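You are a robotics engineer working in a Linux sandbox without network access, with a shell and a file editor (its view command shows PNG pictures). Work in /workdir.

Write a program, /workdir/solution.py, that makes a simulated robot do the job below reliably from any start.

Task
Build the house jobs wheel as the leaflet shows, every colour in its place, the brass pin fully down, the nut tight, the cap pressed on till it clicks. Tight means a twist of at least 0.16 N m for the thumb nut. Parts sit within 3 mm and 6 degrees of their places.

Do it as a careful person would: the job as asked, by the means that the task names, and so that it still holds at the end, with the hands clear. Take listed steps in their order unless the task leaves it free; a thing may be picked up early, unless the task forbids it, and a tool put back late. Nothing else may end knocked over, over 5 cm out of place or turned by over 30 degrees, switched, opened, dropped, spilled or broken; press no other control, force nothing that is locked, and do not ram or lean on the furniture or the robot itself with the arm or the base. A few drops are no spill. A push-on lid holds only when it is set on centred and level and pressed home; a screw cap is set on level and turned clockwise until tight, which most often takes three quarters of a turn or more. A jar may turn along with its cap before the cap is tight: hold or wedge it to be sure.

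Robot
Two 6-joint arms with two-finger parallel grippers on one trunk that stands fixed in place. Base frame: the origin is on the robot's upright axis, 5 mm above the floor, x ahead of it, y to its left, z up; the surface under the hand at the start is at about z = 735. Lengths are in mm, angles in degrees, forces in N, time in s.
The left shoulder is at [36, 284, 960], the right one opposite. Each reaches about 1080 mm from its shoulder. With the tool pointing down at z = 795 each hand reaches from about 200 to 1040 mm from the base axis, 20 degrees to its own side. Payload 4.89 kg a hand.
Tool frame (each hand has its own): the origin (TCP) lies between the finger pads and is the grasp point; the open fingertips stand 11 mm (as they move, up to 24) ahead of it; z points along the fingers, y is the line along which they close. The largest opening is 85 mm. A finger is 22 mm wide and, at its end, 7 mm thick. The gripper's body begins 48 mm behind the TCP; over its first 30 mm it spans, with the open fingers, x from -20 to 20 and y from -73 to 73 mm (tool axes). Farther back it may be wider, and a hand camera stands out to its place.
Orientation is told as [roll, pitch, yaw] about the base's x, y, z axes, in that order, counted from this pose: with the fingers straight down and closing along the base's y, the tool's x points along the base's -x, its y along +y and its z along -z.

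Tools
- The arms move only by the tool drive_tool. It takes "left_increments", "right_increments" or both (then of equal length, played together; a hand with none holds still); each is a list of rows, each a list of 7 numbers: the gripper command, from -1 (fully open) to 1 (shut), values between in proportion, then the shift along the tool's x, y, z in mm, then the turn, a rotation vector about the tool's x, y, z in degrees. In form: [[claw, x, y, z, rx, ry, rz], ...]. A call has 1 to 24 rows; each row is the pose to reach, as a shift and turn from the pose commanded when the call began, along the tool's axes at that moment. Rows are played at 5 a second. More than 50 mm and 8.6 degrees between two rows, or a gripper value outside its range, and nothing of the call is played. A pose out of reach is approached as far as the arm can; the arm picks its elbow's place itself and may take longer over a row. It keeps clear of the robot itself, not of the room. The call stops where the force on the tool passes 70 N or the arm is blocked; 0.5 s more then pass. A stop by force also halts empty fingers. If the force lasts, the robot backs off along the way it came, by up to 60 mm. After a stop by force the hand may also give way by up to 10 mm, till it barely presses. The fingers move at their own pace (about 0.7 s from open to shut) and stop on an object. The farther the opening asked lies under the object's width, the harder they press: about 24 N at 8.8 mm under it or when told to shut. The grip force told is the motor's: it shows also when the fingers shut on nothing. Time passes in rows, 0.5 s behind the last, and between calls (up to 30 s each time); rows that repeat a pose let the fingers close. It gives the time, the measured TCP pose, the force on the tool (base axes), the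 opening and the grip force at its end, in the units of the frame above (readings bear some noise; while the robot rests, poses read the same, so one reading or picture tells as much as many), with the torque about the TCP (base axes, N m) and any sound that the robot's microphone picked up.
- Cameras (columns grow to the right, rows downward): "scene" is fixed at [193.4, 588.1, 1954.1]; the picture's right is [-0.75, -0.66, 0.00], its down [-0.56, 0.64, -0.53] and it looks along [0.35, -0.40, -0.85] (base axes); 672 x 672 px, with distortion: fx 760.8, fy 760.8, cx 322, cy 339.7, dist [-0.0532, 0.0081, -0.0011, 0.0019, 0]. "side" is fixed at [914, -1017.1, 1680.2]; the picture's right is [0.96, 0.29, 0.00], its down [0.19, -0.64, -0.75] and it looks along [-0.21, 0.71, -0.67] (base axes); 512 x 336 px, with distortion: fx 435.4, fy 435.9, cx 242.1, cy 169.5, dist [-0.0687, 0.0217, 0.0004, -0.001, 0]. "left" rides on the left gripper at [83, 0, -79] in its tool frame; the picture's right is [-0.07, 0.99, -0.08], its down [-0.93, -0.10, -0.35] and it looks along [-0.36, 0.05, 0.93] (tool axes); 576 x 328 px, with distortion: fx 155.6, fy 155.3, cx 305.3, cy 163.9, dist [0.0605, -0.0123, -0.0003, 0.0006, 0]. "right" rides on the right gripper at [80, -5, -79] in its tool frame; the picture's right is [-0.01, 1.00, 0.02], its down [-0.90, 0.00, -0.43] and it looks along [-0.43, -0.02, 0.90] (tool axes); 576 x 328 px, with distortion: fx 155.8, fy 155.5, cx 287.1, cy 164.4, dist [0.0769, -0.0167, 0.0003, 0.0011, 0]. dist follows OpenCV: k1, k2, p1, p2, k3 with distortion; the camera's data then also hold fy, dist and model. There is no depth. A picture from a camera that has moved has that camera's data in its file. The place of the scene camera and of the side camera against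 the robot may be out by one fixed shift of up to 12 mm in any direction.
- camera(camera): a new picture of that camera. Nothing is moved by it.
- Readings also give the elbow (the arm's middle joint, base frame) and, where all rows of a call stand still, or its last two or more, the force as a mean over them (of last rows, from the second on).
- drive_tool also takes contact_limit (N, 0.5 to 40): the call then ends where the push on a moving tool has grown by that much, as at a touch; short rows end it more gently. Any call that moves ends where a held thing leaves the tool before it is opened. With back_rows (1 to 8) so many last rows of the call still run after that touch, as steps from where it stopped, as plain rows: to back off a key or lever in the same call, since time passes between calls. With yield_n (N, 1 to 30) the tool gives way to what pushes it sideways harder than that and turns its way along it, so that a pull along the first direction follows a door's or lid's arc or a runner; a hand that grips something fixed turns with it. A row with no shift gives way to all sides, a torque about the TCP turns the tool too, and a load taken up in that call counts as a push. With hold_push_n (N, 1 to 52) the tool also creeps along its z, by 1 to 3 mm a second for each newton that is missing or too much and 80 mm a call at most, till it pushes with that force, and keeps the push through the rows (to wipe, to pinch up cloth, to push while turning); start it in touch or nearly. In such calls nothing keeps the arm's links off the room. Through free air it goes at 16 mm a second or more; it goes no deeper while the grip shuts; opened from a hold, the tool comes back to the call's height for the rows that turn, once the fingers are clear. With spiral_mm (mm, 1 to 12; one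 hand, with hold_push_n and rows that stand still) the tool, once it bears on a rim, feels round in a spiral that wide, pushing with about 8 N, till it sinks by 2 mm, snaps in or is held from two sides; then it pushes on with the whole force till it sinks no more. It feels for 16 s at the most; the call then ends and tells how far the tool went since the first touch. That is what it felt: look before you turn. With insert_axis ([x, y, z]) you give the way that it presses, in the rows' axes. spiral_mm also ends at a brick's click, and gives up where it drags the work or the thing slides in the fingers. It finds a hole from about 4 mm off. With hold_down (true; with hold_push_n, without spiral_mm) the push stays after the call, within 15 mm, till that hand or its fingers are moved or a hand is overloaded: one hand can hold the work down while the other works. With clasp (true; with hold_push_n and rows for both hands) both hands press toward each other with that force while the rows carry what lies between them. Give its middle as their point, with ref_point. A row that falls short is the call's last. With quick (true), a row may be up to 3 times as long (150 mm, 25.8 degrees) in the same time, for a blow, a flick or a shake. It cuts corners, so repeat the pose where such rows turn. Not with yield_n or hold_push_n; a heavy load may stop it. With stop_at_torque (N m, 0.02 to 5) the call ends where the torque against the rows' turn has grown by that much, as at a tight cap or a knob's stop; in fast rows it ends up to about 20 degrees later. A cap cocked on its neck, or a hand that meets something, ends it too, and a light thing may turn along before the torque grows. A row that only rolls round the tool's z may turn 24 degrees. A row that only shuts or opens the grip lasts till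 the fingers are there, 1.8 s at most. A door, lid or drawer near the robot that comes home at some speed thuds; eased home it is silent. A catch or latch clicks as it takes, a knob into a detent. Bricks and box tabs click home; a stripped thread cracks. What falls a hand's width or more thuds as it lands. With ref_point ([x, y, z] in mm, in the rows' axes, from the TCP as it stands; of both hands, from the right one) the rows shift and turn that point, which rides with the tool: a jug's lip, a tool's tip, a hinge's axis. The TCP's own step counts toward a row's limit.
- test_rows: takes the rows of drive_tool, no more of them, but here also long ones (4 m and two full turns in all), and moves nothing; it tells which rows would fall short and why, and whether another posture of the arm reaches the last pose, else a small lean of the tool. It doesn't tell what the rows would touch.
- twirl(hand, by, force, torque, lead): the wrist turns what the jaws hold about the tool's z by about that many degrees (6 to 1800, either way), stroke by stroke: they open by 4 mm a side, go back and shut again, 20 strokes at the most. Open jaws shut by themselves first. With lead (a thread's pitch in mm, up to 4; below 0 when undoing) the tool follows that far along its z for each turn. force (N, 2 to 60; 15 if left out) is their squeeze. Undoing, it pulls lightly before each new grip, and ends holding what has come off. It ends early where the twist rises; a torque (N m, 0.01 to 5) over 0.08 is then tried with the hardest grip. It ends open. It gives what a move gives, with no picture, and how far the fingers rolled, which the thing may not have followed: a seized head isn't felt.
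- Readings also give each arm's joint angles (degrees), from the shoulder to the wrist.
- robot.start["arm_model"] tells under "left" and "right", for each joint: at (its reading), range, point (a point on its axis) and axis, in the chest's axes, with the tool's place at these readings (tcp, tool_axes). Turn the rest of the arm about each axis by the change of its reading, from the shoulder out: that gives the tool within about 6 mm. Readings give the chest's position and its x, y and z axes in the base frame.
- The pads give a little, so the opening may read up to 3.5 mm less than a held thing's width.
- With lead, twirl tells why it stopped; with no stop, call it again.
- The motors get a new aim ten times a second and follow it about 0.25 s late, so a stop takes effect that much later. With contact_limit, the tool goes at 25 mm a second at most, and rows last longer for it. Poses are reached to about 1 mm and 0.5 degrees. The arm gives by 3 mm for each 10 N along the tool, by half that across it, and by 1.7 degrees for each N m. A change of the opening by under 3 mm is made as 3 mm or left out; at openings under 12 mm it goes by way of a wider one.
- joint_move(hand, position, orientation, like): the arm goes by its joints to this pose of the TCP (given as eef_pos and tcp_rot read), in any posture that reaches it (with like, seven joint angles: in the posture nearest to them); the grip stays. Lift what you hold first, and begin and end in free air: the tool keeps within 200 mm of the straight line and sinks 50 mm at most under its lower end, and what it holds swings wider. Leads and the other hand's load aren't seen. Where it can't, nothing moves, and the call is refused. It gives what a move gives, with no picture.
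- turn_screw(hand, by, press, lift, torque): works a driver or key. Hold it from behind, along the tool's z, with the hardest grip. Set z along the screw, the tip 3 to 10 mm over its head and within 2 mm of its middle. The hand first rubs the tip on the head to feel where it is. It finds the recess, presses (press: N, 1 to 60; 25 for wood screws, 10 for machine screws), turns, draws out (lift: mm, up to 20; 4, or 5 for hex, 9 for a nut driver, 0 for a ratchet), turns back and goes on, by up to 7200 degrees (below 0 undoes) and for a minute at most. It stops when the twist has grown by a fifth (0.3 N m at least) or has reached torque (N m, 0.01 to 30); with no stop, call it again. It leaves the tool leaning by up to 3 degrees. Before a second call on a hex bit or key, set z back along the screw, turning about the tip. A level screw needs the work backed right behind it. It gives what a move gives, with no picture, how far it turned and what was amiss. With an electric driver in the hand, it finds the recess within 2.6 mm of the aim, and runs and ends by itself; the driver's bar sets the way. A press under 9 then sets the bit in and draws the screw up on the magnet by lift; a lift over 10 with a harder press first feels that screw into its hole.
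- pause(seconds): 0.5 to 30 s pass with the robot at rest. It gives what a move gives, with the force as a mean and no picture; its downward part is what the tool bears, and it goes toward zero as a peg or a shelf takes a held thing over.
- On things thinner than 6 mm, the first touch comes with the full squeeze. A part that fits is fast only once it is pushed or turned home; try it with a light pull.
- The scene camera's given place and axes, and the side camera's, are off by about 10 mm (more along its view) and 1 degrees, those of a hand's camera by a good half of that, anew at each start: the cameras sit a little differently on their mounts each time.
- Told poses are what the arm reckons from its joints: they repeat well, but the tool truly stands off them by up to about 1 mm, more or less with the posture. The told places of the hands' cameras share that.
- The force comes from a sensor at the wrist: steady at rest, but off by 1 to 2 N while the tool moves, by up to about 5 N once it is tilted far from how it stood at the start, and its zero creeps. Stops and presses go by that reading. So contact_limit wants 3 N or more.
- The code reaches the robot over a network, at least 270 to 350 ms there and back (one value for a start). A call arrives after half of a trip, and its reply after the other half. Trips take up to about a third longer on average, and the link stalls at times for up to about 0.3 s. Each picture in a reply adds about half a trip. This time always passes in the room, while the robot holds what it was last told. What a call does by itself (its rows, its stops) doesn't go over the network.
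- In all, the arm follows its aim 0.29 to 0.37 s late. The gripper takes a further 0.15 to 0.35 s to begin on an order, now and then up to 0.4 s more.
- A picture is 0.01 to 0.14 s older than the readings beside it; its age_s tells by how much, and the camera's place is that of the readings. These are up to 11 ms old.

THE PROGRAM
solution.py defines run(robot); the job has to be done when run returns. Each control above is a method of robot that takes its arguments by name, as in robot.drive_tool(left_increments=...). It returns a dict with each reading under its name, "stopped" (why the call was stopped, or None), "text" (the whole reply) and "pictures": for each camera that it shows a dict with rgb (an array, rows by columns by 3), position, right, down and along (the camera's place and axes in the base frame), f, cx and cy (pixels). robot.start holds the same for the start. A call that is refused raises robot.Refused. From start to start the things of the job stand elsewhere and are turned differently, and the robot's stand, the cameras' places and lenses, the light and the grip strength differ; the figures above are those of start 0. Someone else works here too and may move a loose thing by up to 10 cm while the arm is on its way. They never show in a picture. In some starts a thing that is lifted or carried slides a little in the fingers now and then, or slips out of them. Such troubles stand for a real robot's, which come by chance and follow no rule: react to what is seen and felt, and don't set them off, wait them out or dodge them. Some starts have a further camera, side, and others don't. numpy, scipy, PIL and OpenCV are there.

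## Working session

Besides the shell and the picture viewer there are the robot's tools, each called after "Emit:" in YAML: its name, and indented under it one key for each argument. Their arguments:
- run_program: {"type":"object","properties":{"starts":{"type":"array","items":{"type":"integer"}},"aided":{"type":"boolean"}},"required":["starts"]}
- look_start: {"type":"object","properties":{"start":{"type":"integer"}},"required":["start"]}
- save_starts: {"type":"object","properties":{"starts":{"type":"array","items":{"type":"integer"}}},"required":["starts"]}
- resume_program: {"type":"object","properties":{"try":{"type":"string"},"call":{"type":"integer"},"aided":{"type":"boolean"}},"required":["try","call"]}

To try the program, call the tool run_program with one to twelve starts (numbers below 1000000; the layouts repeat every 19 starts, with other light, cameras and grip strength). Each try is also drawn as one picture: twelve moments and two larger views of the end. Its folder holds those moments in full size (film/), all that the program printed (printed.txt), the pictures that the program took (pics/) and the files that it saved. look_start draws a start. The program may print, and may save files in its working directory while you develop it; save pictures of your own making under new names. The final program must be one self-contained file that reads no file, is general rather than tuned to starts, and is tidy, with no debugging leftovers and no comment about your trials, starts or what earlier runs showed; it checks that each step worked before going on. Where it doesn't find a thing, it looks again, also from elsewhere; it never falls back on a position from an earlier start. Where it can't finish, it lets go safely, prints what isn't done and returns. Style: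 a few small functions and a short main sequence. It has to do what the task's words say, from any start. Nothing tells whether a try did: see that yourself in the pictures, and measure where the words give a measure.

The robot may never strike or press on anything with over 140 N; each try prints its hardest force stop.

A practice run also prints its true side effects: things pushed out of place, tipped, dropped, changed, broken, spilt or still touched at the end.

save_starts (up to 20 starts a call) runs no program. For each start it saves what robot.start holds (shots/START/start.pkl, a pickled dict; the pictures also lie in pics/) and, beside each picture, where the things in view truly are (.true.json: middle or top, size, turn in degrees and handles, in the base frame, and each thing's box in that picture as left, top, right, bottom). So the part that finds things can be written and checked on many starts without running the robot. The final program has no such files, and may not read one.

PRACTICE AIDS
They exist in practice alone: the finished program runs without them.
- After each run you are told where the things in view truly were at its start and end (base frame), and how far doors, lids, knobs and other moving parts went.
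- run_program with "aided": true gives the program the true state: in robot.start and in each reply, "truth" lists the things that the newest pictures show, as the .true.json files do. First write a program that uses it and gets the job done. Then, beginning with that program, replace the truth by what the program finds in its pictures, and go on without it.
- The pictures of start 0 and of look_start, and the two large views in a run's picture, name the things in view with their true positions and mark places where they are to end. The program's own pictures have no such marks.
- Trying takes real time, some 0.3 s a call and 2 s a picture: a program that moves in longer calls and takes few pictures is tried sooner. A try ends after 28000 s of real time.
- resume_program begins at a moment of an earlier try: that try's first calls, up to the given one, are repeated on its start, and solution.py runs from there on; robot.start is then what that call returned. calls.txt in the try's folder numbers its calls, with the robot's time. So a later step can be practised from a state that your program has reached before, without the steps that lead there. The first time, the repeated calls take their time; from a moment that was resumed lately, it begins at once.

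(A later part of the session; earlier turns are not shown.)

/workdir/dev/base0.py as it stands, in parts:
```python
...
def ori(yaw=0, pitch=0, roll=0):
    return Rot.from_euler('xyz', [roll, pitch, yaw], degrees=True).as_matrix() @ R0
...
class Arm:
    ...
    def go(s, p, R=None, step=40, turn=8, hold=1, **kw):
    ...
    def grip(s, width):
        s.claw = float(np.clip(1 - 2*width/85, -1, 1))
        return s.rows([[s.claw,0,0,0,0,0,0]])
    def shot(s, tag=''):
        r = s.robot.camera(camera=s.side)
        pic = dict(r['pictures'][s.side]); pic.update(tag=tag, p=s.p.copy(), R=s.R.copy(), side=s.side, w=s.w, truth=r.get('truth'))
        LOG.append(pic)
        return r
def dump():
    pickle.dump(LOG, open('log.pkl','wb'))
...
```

Emit:
run_program:
  starts: [0]
  aided: true

```text
start 0: the program ran to its end; ended at 42 s after 30 calls; force stops 0; side effects: none; picture: runs/003_start0/film.png
truly, at the start (base frame, mm): jobs board middle [678.0, 77.0, 770.0], turned -93.0 degrees; dishes plate middle [443.0, 299.0, 739.0], turned -14.0 degrees; bins plate middle [707.0, 303.0, 739.0], turned 90.0 degrees; hob plate middle [606.0, 319.0, 739.0], turned -57.0 degrees; alarms plate middle [846.0, 365.0, 739.0], turned 82.0 degrees; spacer middle [799.0, -405.0, 739.0], turned -133.0 degrees; rota wheel middle [731.0, -204.0, 745.0], turned -67.0 degrees; washer middle [412.0, -228.0, 737.0], turned -10.0 degrees; room peg middle [738.0, -440.0, 751.0], turned 155.0 degrees; room peg middle [808.0, -320.0, 751.0], turned 13.0 degrees; room peg middle [512.0, -233.0, 751.0], turned -98.0 degrees; room peg middle [472.0, -53.0, 751.0], turned 7.0 degrees; stop pin middle [751.0, -341.0, 753.0], turned -9.0 degrees; thumb nut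 middle [570.0, -451.0, 741.0], turned -104.0 degrees; end cap middle [917.0, -342.0, 742.0], turned 11.0 degrees; peg holder middle [602.0, -276.0, 743.0], turned -74.0 degrees
truly, at the end (base frame, mm): jobs board middle [678.0, 77.0, 770.0], turned -93.0 degrees; dishes plate middle [443.0, 299.0, 739.0], turned -14.0 degrees; bins plate middle [707.0, 303.0, 739.0], turned 90.0 degrees; hob plate middle [606.0, 319.0, 739.0], turned -57.0 degrees; alarms plate middle [846.0, 365.0, 739.0], turned 82.0 degrees; spacer middle [799.0, -405.0, 739.0], turned -133.0 degrees; rota wheel middle [731.0, -204.0, 745.0], turned -67.0 degrees; washer middle [412.0, -228.0, 737.0], turned -10.0 degrees; room peg middle [738.0, -440.0, 751.0], turned 155.0 degrees; room peg middle [808.0, -320.0, 751.0], turned 13.0 degrees; room peg middle [512.0, -233.0, 751.0], turned -98.0 degrees; room peg middle [472.0, -53.0, 751.0], turned 7.0 degrees; stop pin middle [683.0, -362.0, 741.0], turned 123.0 degrees; thumb nut middle [570.0, -451.0, 741.0], turned -104.0 degrees; end cap middle [917.0, -342.0, 742.0], turned 11.0 degrees; peg holder middle [602.0, -276.0, 743.0], turned -74.0 degrees
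, 'right_joint angles', 'right_elbow', "left joints allow a turn about the tool's z of", 'chest position', 'chest axes', 'truth', 'pictures']) dict_keys([])
clock: 2.4
left_eef_pos: [499.6, 420.3, 1000.0]
left_tcp_rot: [-0.1, 0.0, 0.0]
left_ft_force: [0.3, -0.1, 0.4]
left_torque: [0.01, 0.03, 0.01]
left_gripper_width: 85.1
left_grip_force: 0.0
left_joint angles: [-17.8, -6.4, 0.0, 117.4, 111.0, 89.9, -17.9]
left_elbow: [17.0, 398.9, 1381.9]
right_eef_pos: [647.7, -323.9, 981.9]
right_tcp_rot: [0.0, 0.1, -0.1]
right_ft_force: [0.4, 0.1, 0.1]
right_torque: [0.0, 0.07, 0.01]
right_gripper_width: 85.1
right_grip_force: 0.1
right_joint angles: [-3.7, 15.9, 0.0, 95.8, 111.6, 90.0, -3.7]
right_elbow: [177.1, -421.1, 1369.2]
left joints allow a turn about the tool's z of: [150.0, -190.0]
chest position: [-0.0, 0.1, 960.4]
chest axes: [[1.0, 0.0001, 0.0], [-0.0001, 1.0, 0.0], [0.0, 0.0, 1.0]]
0.6387436389923096 dict_keys(['stopped', 'text', 'taken', 'truth', 'pictures']) taken
[720, 60, 1000] None [ 719.4   60.3 1000. ] [0.1, -24.9, 0.0] [30.3, 37.1, 0.0, 70.2, 129.3, 102.2, 27.8] 6.0
[790, -70, 880] None [790.9 -70.2 880.7] [-0.2, -25.1, 0.2] [18.4, 42.5, 0.0, 80.6, 147.0, 97.8, 16.6] 8.6
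[790, 60, 880] None [789.8  60.3 880.2] [0.1, -25.0, -0.1] [27.6, 51.1, 0.0, 63.8, 137.4, 101.3, 25.5] 11.0
[790, 190, 880] None [789.7 190.3 879.5] [0.0, -24.9, -0.1] [35.4, 65.5, 0.0, 35.3, 121.5, 104.2, 32.9] 13.3
[830, -40, 950] None [830.6 -40.6 950.4] [0.1, -25.0, -0.1] [19.5, 44.3, 0.0, 65.7, 133.7, 98.1, 17.9] 16.3
[830, 150, 950] None [829.3 149.8 949.3] [0.0, -24.9, -0.1] [31.7, 64.2, 0.0, 27.8, 113.5, 102.9, 29.4] 18.9
[720, 77, 900] None [720.1  77.  900.1] [0.1, -0.3, 0.1] [27.7, 51.3, 0.0, 51.2, 102.7, 90.1, 27.6] 21.3
[700, 77, 840] None [700.9  76.2 839.8] [-0.3, 0.0, 0.1] [28.3, 51.8, 0.0, 59.2, 110.9, 90.2, 28.2] 23.3
[760, -204, 810] None [ 759.6 -203.7  809.3] [0.0, 0.0, 0.1] [6.7, 43.6, 0.0, 79.9, 123.5, 90.0, 6.5] 26.4
[790, -340, 800] None [ 790.1 -340.   799.8] [0.0, 0.0, 0.1] [-4.2, 44.6, 0.0, 79.7, 124.2, 90.0, -4.4] 28.8
[920, -342, 780] None [ 919.6 -342.2  779.7] [0.0, 0.1, 0.1] [-3.7, 63.9, 0.0, 44.7, 108.5, 90.1, -3.9] 31.2
[580, -451, 780] None [ 579.5 -449.4  779.9] [0.0, -0.2, -0.2] [-18.2, 25.1, 0.0, 120.4, 145.7, 89.9, -18.0] 34.6
[420, -228, 780] None [ 420.3 -228.3  780.7] [0.1, 0.1, 0.1] [8.8, 14.5, 0.0, 138.3, 152.7, 89.9, 8.7] 37.5
[810, -405, 800] None [ 809.6 -405.7  799.4] [0.1, 0.1, 0.1] [-9.2, 46.5, 0.0, 76.1, 122.4, 89.9, -9.3] 41.3
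```

```bash
cd /workdir; ls runs/003_start0 runs/003_start0/pics | head -40; head -c 1500 runs/003_start0/printed.txt; head -5 runs/003_start0/calls.txt | cut -c1-300; cat > dev/u.py <<'E'
import pickle, cv2, numpy as np, glob
def load(run):
    f=sorted(glob.glob(f'/workdir/runs/{run}*/log.pkl')+glob.glob(f'/workdir/runs/{run}*/*/log.pkl'))[-1]
    return pickle.load(open(f,'rb'))
def sheet(ims, cols, path='/workdir/v/a.png', k=1, rgb=True):
    ims=[cv2.resize(np.ascontiguousarray(i),None,fx=k,fy=k,interpolation=cv2.INTER_CUBIC if k>1 else cv2.INTER_AREA) if k!=1 else i for i in ims]
    ims=[np.dstack([i]*3) if i.ndim==2 else i for i in ims]
    h=max(i.shape[0] for i in ims); w=max(i.shape[1] for i in ims)
    rows=(len(ims)+cols-1)//cols
    S=np.zeros((rows*h,cols*w,3),np.uint8)
    for n,i in enumerate(ims):
        S[n//cols*h:n//cols*h+i.shape[0], n%cols*w:n%cols*w+i.shape[1]]=np.clip(i,0,255)
    cv2.imwrite(path,S[:,:,::-1] if rgb else S)
E
cd dev; python3 -c "
from u import *
L=load('003')
sheet([p['rgb'][::-1,::-1] for p in L[1:7]],2,k=1.7)
sheet([p['rgb'][::-1,::-1] for p in L[7:15]],2,'/workdir/v/b.png',k=1.5)
"
```

```text
runs/003_start0:
calls.txt
film
film.png
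log.pkl
pics
printed.txt
solution.py

runs/003_start0/pics:
000_left.json
000_left.png
000_right.json
000_right.png
000_scene.json
000_scene.png
000_side.json
000_side.png
002_left.json
002_left.png
005_right.json
005_right.png
007_right.json
007_right.png
009_right.json
009_right.png
012_right.json
012_right.png
015_right.json
015_right.png
017_right.json
017_right.png
019_right.json
019_right.png
022_right.json
022_right.png
024_right.json
024_right.png
027_right.json
027_right.png
/workdir/runs/003_start0 <class '__main__.Robot'> ['Refused', 'start']
[{'name': 'jobs board', 'centre': [678.0, 77.0, 770.0], 'size': [256.0, 284.0, 71.0], 'yaw': -93.0, 'tilt': 0, 'foot_top_z': [735.0, 805.0]}, {'name': 'dishes plate', 'centre': [443.0, 299.0, 739.0], 'size': [156.0, 61.0, 9.0], 'yaw': -14.0, 'tilt': 0, 'foot_top_z': [735.0, 743.0]}]
1.0906007289886475 dict_keys(['stopped', 'text', 'clock', 'left_eef_pos', 'left_tcp_rot', 'left_ft_force', 'left_torque', 'left_gripper_width', 'left_grip_force', 'left_joint angles', 'left_elbow', 'right_eef_pos', 'right_tcp_rot', 'right_ft_force', 'right_torque', 'right_gripper_width', 'right_grip_force', 'right_joint angles', 'right_elbow', "left joints allow a turn about the tool's z of", 'chest position', 'chest axes', 'truth', 'pictures']) dict_keys([])
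clock: 2.4
left_eef_pos: [499.6, 420.3, 1000.0]
left_tcp_rot: [-0.1, 0.0, 0.0]
left_ft_force: [0.3, -0.1, 0.4]
left_torque: [0.01, 0.03, 0.01]
left_gripper_width: 85.1
left_grip_force: 0.0
left_joint angles: [-17.8, -6.4, 0.0, 117.4, 111.0, 89.9, -17.9]
left_elbow: [17.0, 398.9, 1381.9]
right_eef_pos: [647.7, -323.9, 981.9]
right_tcp_rot: [0.0, 0.1, -0.1]
right_ft_force: [0.4, 0.1, 0.1]
right_torque: [0.0, 0.07, 0.01]
right_gripper_width: 85.1
right_grip_force: 0.1
right_joint angles: [-3.7, 15.9, 0.0, 95.8, 111.6, 90.0, -3.7]
right_elbow: [177.1, -421.1, 1369.2]
left joints allow a turn about the tool's z of: [150.0, -190.0]
chest position: [-0.0, 0.1, 960.4]
chest axes: 1 2.4 s drive_tool
2 2.7 s camera
3 6.0 s drive_tool
4 6.3 s camera
5 8.6 s drive_tool
```

View /workdir/v/a.png

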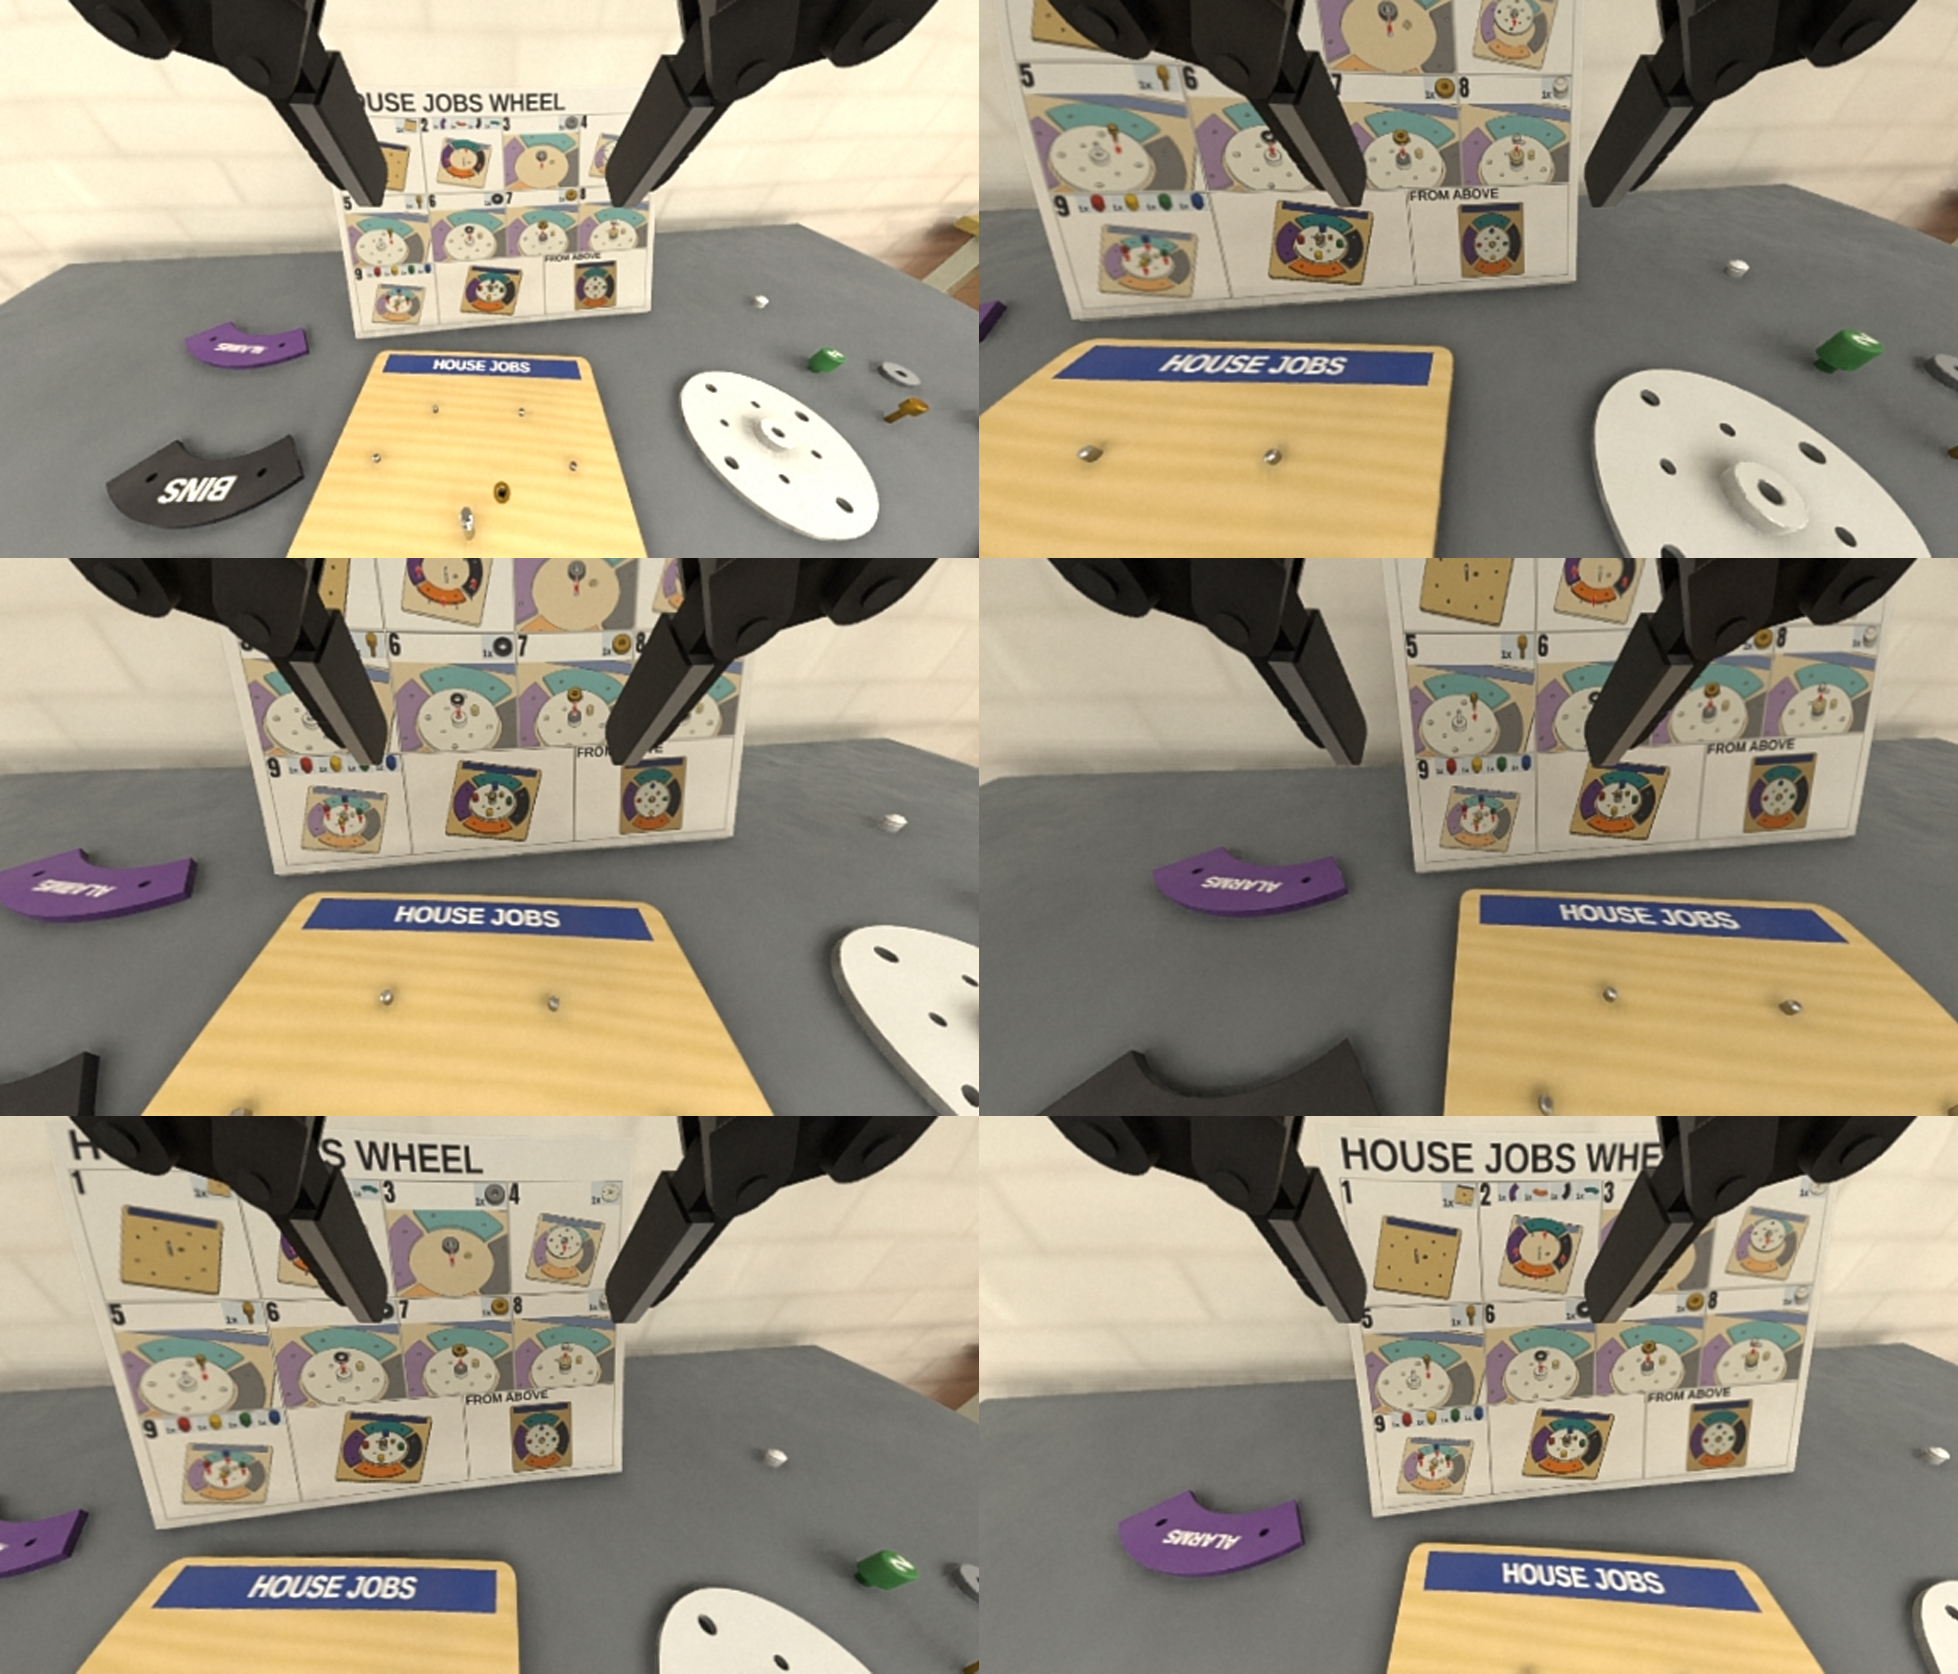

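View /workdir/v/b.png

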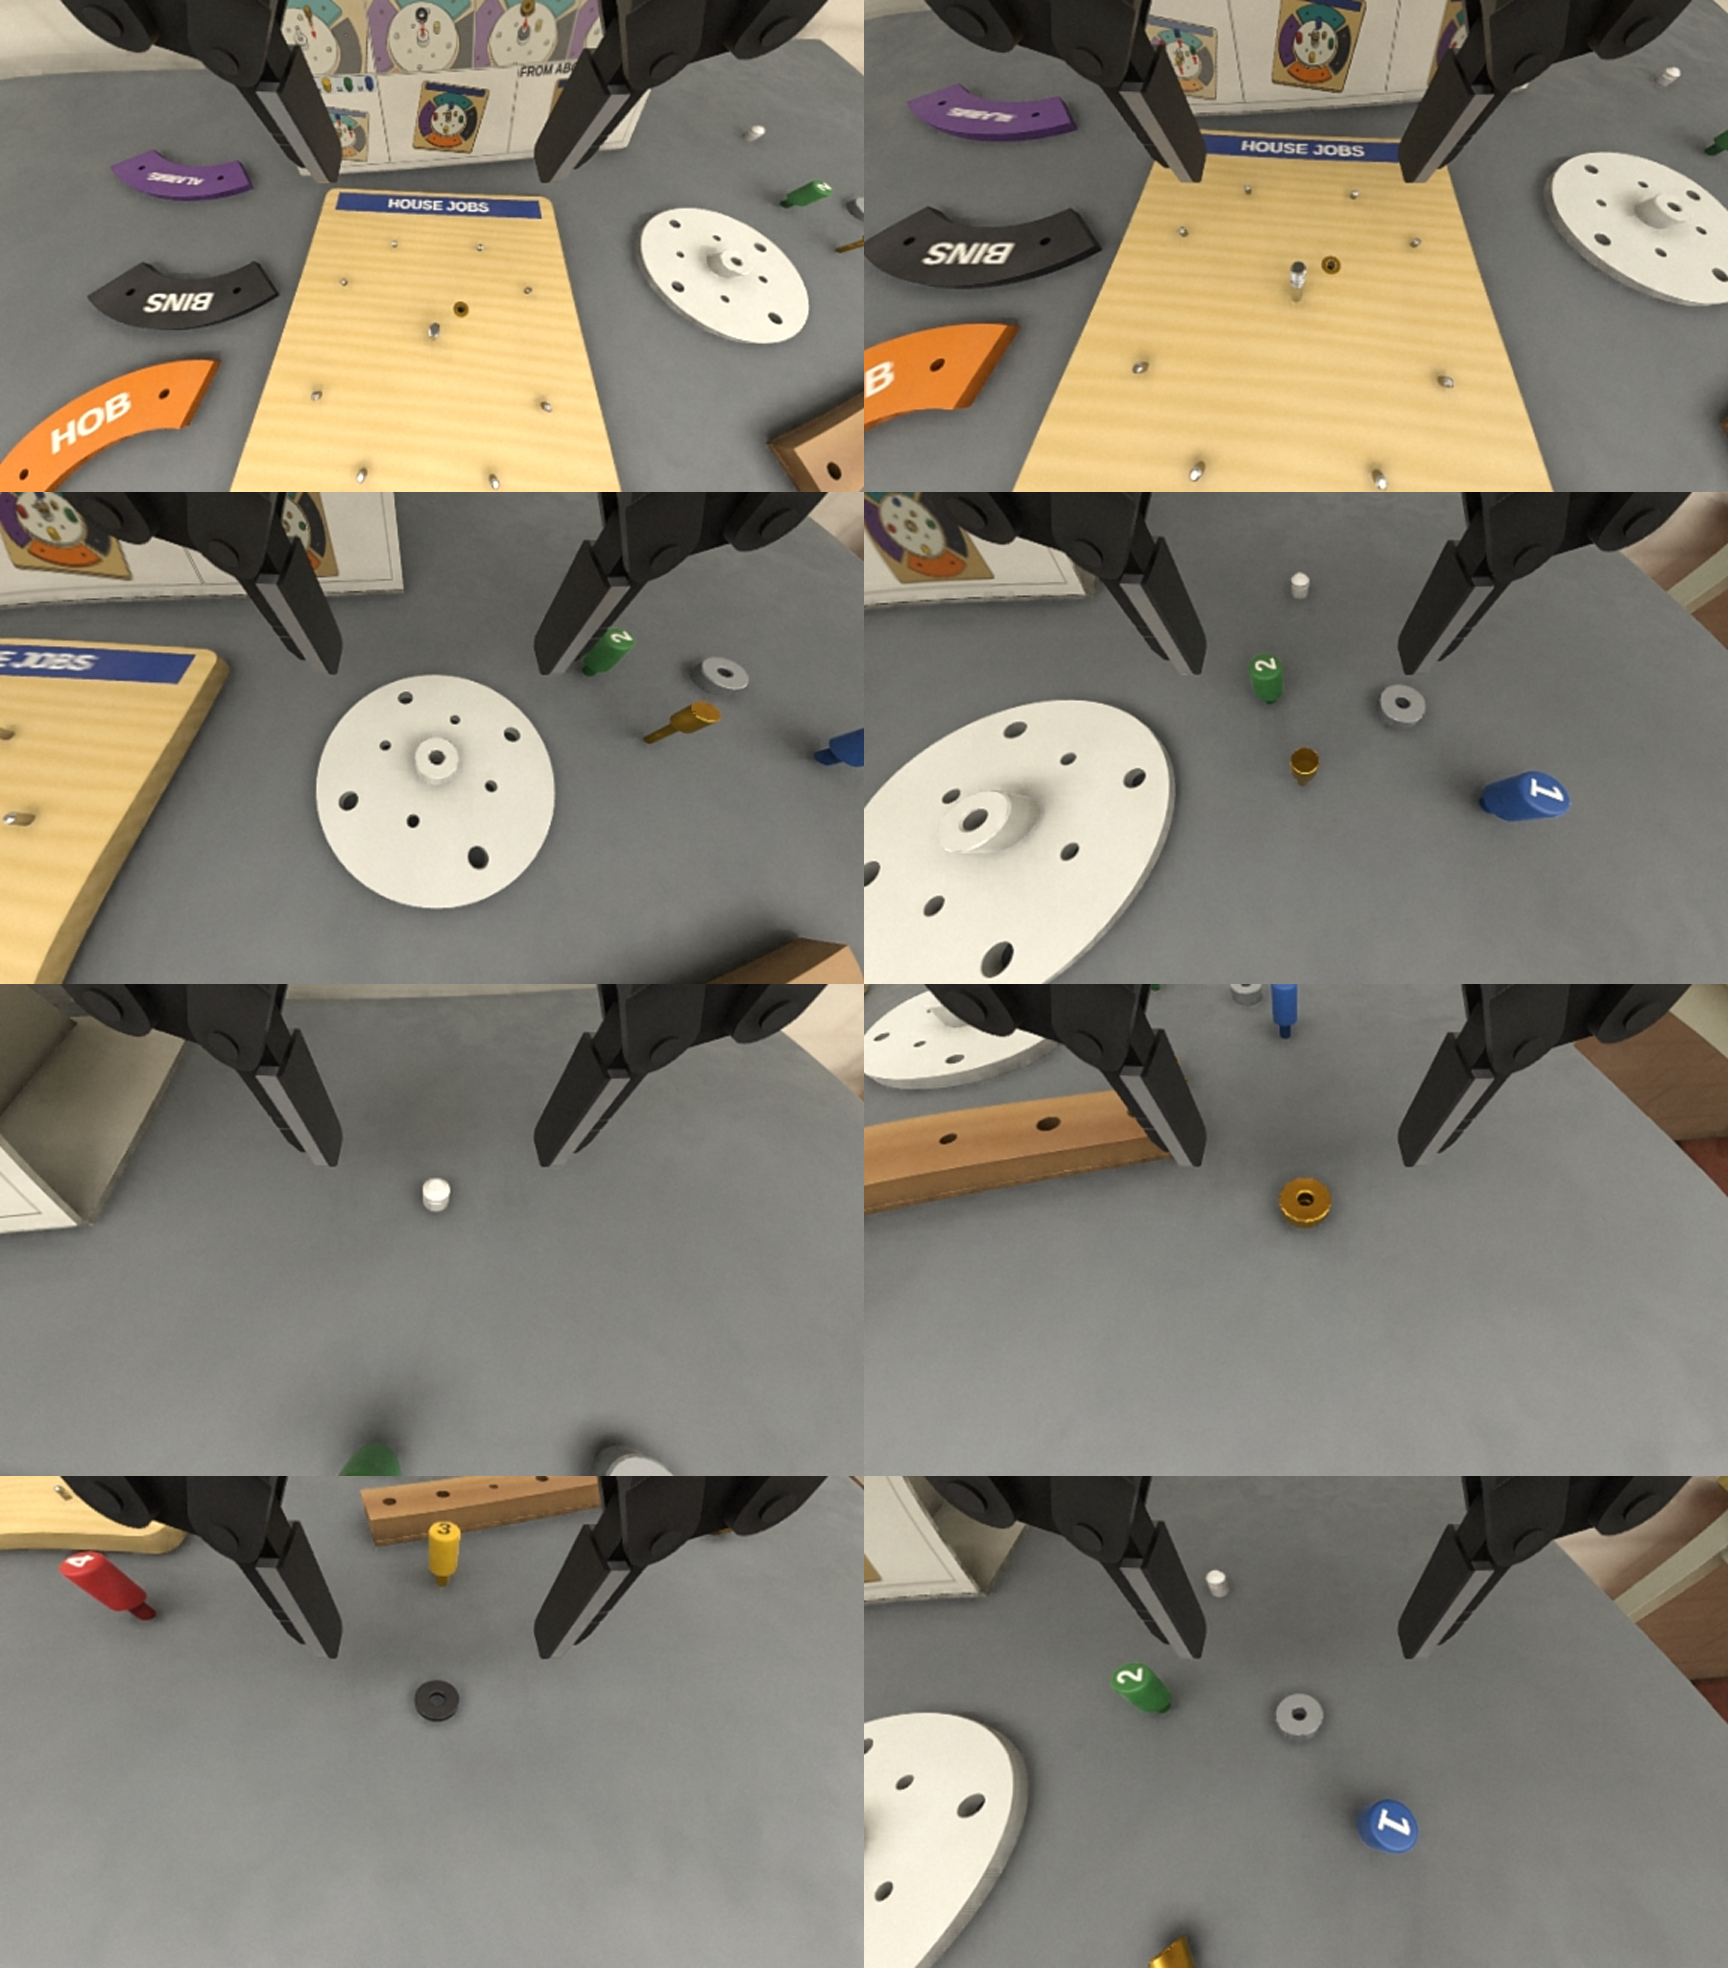

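```bash
cd /workdir; cat > dev/e2.py <<'E'
def campose(arm, cam_p, R):
    return np.array(cam_p,float) - R @ np.array([80,-5,-79.])
def run(robot):
    L, Rr = Arm(robot,'left'), Arm(robot,'right')
    r=L.go([500,450,1000],ori())
    def v(a,p,o,tag=''):
        r=a.go(p,o,hold=2); print(np.round(p),r['stopped'],a.p,r[a.side+'_tcp_rot'],r[a.side+'_joint angles'],r[a.side+" joints allow a turn about the tool's z of"]); a.shot(tag)
    # calibration views on the wheel
    W=np.array([731,-204,742.])
    for yaw,pitch,h,off in [(0,0,90,30),(60,0,90,30),(120,0,90,30),(170,0,90,30),(90,15,100,0),(0,-15,100,70),(-60,0,90,30),(-120,0,90,30),(-170,0,70,50),(-90,15,80,0),(0,0,180,60),(0,0,50,60)]:
        o=ori(yaw,pitch)
        v(Rr,W+[0,0,h]+off*np.array([np.cos(np.radians(yaw)),np.sin(np.radians(yaw)),0]),o,'wheel')
    Rr.go(Rr.p+[0,0,80])
    for n,(x,y) in dict(nut=(570,-451),washer=(412,-228),peg=(472,-53),pin=(751,-341),spacer=(799,-405),cap=(917,-342)).items():
        for yaw,pitch,h,off in [(0,0,60,70),(0,0,60,0),(0,45,55,-10),(0,45,55,-60),(0,25,55,40)]:
            if n=='cap' and pitch>0: continue
            v(Rr,[x+off,y,735+h],ori(yaw,pitch),n)
        Rr.go(Rr.p+[0,0,40],ori())
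    for yaw,pitch,h,off in [(90,45,45,-10),(90,45,45,-60),(90,25,35,40)]:
        v(Rr,[917,-342+off,735+h],ori(yaw,pitch),'cap')
    Rr.go(Rr.p+[0,0,100]); Rr.go([600,-100,880],ori())
    for yaw,pitch,h,off in [(0,0,110,60),(0,25,100,30),(0,45,95,0),(0,45,70,-30),(0,45,55,-60)]:
        v(Rr,[665+off,78,735+h],ori(yaw,pitch),'post')
    Rr.go(Rr.p+[0,0,100],ori())
    Rr.go([760,-60,880],ori(170))
    v(Rr,[800,-70,830],ori(170,45),'leaf')
    v(Rr,[780,-70,830],ori(170,60),'leaf')
    Rr.go([700,-70,900],ori(170,0))
    Rr.go([700,-70,900],ori(0,-25))
    v(Rr,[850,-70,850],ori(0,-25),'leaf')
    v(Rr,[860,-70,870],ori(0,-35),'leaf')
    v(Rr,[840,60,860],ori(0,-35),'leaf')
    Rr.go([700,-70,950],ori()); Rr.go([600,-350,950],ori())
    for yaw,h,off in [(0,80,40),(90,80,40),(-90,80,40),(-100,50,70)]:
        v(L,np.array([443,299,735+h])+off*np.array([np.cos(np.radians(yaw)),np.sin(np.radians(yaw)),0]),ori(yaw),'plate')
    L.go([450,500,850],ori())
    for w in (60,40,30,20,12,0):
        r=L.grip(w); print(w,L.w,r['left_grip_force'],r['clock']); L.shot('fing')
        r=L.go([450,500,730],step=10,contact_limit=4); print('touch',r['stopped'],L.p,L.f)
        L.go([450,500,790])
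    print(r['text'])
    dump()
E
cat dev/base0.py dev/e2.py > solution.py
```

```text
(no output)
```

Emit:
run_program:
  starts: [0]
  aided: true

```text
start 0: the program ran to its end; ended at 243 s after 153 calls; force stops 0; side effects: none; picture: runs/004_start0/film.png
truly, at the start (base frame, mm): jobs board middle [678.0, 77.0, 770.0], turned -93.0 degrees; dishes plate middle [443.0, 299.0, 739.0], turned -14.0 degrees; bins plate middle [707.0, 303.0, 739.0], turned 90.0 degrees; hob plate middle [606.0, 319.0, 739.0], turned -57.0 degrees; alarms plate middle [846.0, 365.0, 739.0], turned 82.0 degrees; spacer middle [799.0, -405.0, 739.0], turned -133.0 degrees; rota wheel middle [731.0, -204.0, 745.0], turned -67.0 degrees; washer middle [412.0, -228.0, 737.0], turned -10.0 degrees; room peg middle [738.0, -440.0, 751.0], turned 155.0 degrees; room peg middle [808.0, -320.0, 751.0], turned 13.0 degrees; room peg middle [512.0, -233.0, 751.0], turned -98.0 degrees; room peg middle [472.0, -53.0, 751.0], turned 7.0 degrees; stop pin middle [751.0, -341.0, 753.0], turned -9.0 degrees; thumb nut middle [570.0, -451.0, 741.0], turned -104.0 degrees; end cap middle [917.0, -342.0, 742.0], turned 11.0 degrees; peg holder middle [602.0, -276.0, 743.0], turned -74.0 degrees
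truly, at the end (base frame, mm): jobs board middle [678.0, 77.0, 770.0], turned -93.0 degrees; dishes plate middle [443.0, 299.0, 739.0], turned -14.0 degrees; bins plate middle [707.0, 303.0, 739.0], turned 90.0 degrees; hob plate middle [606.0, 319.0, 739.0], turned -57.0 degrees; alarms plate middle [846.0, 365.0, 739.0], turned 82.0 degrees; spacer middle [799.0, -405.0, 739.0], turned -133.0 degrees; rota wheel middle [731.0, -204.0, 745.0], turned -67.0 degrees; washer middle [412.0, -228.0, 737.0], turned -10.0 degrees; room peg middle [738.0, -440.0, 751.0], turned 155.0 degrees; room peg middle [808.0, -320.0, 751.0], turned 13.0 degrees; room peg middle [512.0, -233.0, 751.0], turned -98.0 degrees; room peg middle [472.0, -53.0, 751.0], turned 7.0 degrees; stop pin middle [751.0, -341.0, 753.0], turned -9.0 degrees; thumb nut middle [570.0, -451.0, 741.0], turned -104.0 degrees; end cap middle [917.0, -342.0, 742.0], turned 11.0 degrees; peg holder middle [602.0, -276.0, 743.0], turned -74.0 degrees
.4, 146.1, 89.9, 81.8] [250.0, -90.0]
[443. 259. 815.] None [442.8 258.6 814.7] [0.1, 0.3, -89.7] [4.2, 9.5, 0.0, 135.8, 145.4, 90.3, -85.5] [90.0, -260.0]
[431. 230. 785.] None [430.7 230.6 784.8] [0.0, -0.2, -100.0] [8.2, 14.5, 0.0, 137.0, 151.5, 89.8, -91.8] [80.0, -260.0]
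60 60.5 0.0 206.9
touch stopped in row 12 (left hand): the force on the tool changed by as much as was asked; the commanded pose now lies on the row's line, as far along as the tool got [450.7 499.6 753.5] [0.  0.1 1.4]
40 40.3 0.0 215.6
touch stopped in row 5 (left hand): the force on the tool changed by as much as was asked; the commanded pose now lies on the row's line, as far along as the tool got [449.8 500.2 757. ] [0.8 0.1 1.1]
30 30.4 0.1 221.4
touch stopped in row 5 (left hand): the force on the tool changed by as much as was asked; the commanded pose now lies on the row's line, as far along as the tool got [450.4 499.8 758.3] [ 0.8 -0.2  1.2]
20 20.3 0.0 227.2
touch stopped in row 5 (left hand): the force on the tool changed by as much as was asked; the commanded pose now lies on the row's line, as far along as the tool got [450.1 500.  758.7] [0.8 0.1 1. ]
12 12.4 0.1 233.0
touch stopped in row 5 (left hand): the force on the tool changed by as much as was asked; the commanded pose now lies on the row's line, as far along as the tool got [450.1 499.9 759.3] [1.  0.2 0.2]
0 0.0 17.8 238.8
touch stopped in row 5 (left hand): the force on the tool changed by as much as was asked; the commanded pose now lies on the row's line, as far along as the tool got [449.8 500.  758.6] [ 0.1 -0.3  0.5]
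clock: 241.8
left_eef_pos: [449.8, 500.0, 758.6]
left_tcp_rot: [0.1, 0.1, -0.2]
left_ft_force: [0.1, -0.3, 0.5]
left_torque: [0.03, 0.01, 0.0]
left_gripper_width: 0.0
left_grip_force: 17.1
left_joint angles: [-31.2, 17.7, 0.0, 140.4, 158.1, 90.1, -31.4]
left_elbow: [174.1, 481.0, 1365.1]
right_eef_pos: [600.6, -349.7, 950.8]
right_tcp_rot: [0.0, 0.0, 0.0]
right_ft_force: [0.7, -0.1, -0.4]
right_torque: [0.03, 0.1, 0.0]
right_gripper_width: 85.1
right_grip_force: 0.1
right_joint angles: [-6.9, 11.2, 0.0, 106.8, 118.0, 90.0, -6.8]
right_elbow: [143.0, -423.0, 1377.1]
left joints allow a turn about the tool's z of: [140.0, -200.0]
chest position: [-0.0, 0.2, 960.4]
chest axes: [[1.0, 0.0, 0.0], [0.0, 1.0, -0.0001], [0.0, 0.0001, 1.0]]
stopped in row 5 (left hand): the force on the tool changed by as much as was asked; the commanded pose now lies on the row's line, as far along as the tool got
```

```bash
cd /workdir; grep -v "None" runs/004_start0/printed.txt | head -5 | cut -c1-250; head -12 runs/004_start0/printed.txt; cat >> dev/u.py <<'E'
def proj(p,X):
    X=np.asarray(X,float); A=np.array([p['right'],p['down'],p['along']]); c=(X-p['position'])@A.T
    x,y=c[...,0]/c[...,2],c[...,1]/c[...,2]; k1,k2,p1,p2,_=p['dist']; r=x*x+y*y; g=1+k1*r+k2*r*r
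    return np.stack([p['cx']+p['f']*(x*g+2*p1*x*y+p2*(r+2*x*x)), p['cy']+p['fy']*(y*g+p1*(r+2*y*y)+2*p2*x*y)],-1)
def facing(p,X,half=25,k=6):
    X=np.array(X,float); d=X-p['position']; d/=np.linalg.norm(d); u=np.cross(d,[0,0,1]); u/=np.linalg.norm(u); v=np.cross(d,u)
    g=np.arange(-half*k,half*k)/k
    P=X+g[None,:,None]*u+g[:,None,None]*v
    m=proj(p,P).astype(np.float32)
    im=cv2.remap(p['rgb'],m,None,cv2.INTER_CUBIC)
    cv2.putText(im,'%d'%np.degrees(np.arcsin(-d[2])),(3,14),0,.5,(255,255,0),1)
    return im
E
cd dev; python3 -c "
from u import *
L=load('004')
C=dict(nut=(570,-451,741),washer=(412,-228,737),peg=(472,-53,751),pin=(751,-341,753),spacer=(799,-405,739),cap=(917,-342,742))
sheet([facing(p,C[p['tag']]) for p in L if p['tag'] in C]+[facing(p,(665,78,780),37.5,4) for p in L if p['tag']=='post'],5)
sheet([p['rgb'][::(-1 if i>1 else 1),::(-1 if i>1 else 1)] for i,p in enumerate([p for p in L if p['tag']=='leaf'][:4])],2,'/workdir/v/b.png',k=1.7)
"
```

```text
60 60.5 0.0 206.9
touch stopped in row 12 (left hand): the force on the tool changed by as much as was asked; the commanded pose now lies on the row's line, as far along as the tool got [450.7 499.6 753.5] [0.  0.1 1.4]
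40 40.3 0.0 215.6
touch stopped in row 5 (left hand): the force on the tool changed by as much as was asked; the commanded pose now lies on the row's line, as far along as the tool got [449.8 500.2 757. ] [0.8 0.1 1.1]
30 30.4 0.1 221.4
[ 761. -204.  832.] None [ 761.2 -204.1  831.5] [0.0, 0.1, 0.0] [6.6, 42.2, 0.0, 78.7, 120.8, 90.0, 6.7] [160.0, -180.0]
[ 746. -178.  832.] None [ 746.2 -177.5  831.9] [0.0, 0.0, 60.1] [8.9, 41.4, 0.0, 80.1, 121.5, 90.0, -51.2] [220.0, -120.0]
[ 716. -178.  832.] None [ 715.6 -178.2  832.1] [-0.1, -0.1, 119.8] [9.2, 38.0, 0.0, 86.3, 124.3, 89.9, -110.7] [280.0, -60.0]
[ 701. -199.  832.] None [ 701.5 -198.9  832.5] [0.3, 0.1, 170.2] [7.7, 35.7, 0.0, 90.3, 126.0, 90.3, -162.5] [330.0, -10.0]
[ 731. -204.  842.] None [ 731.1 -203.9  841.5] [-0.2, 14.7, 90.2] [11.8, 40.6, 0.0, 80.4, 118.2, 104.4, -78.0] [250.0, -90.0]
[ 801. -204.  842.] None [ 801.  -204.2  842.5] [0.0, -14.9, -0.4] [6.8, 41.7, 0.0, 83.6, 140.1, 91.9, 7.0] [160.0, -180.0]
[ 746. -230.  832.] None [ 745.9 -230.2  831.8] [-0.3, -0.2, -59.9] [4.7, 39.6, 0.0, 83.3, 122.8, 90.3, 64.6] [110.0, -240.0]
[ 716. -230.  832.] None [ 716.4 -230.   831.8] [0.1, 0.0, -119.9] [4.8, 36.3, 0.0, 89.4, 125.7, 90.1, 124.7] [50.0, -300.0]
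[ 682. -213.  812.] None [ 681.8 -215.2  812.6] [-0.4, 0.0, -169.1] [6.3, 34.8, 0.0, 95.6, 130.4, 89.6, 175.4] [0.0, -350.0]
[ 731. -204.  822.] None [ 730.8 -202.4  821.6] [0.3, 14.7, -91.0] [1.9, 38.3, 0.0, 89.4, 128.8, 75.3, 93.1] [80.0, -260.0]
[ 791. -204.  922.] None [ 791.9 -204.3  921.7] [0.4, 0.1, -0.1] [6.2, 40.7, 0.0, 66.9, 107.5, 89.6, 6.3] [160.0, -180.0]
[ 791. -204.  792.] None [ 790.5 -204.6  791.9] [-0.3, 0.2, 0.2] [6.4, 48.5, 0.0, 73.5, 121.8, 90.2, 6.2] [160.0, -180.0]
```

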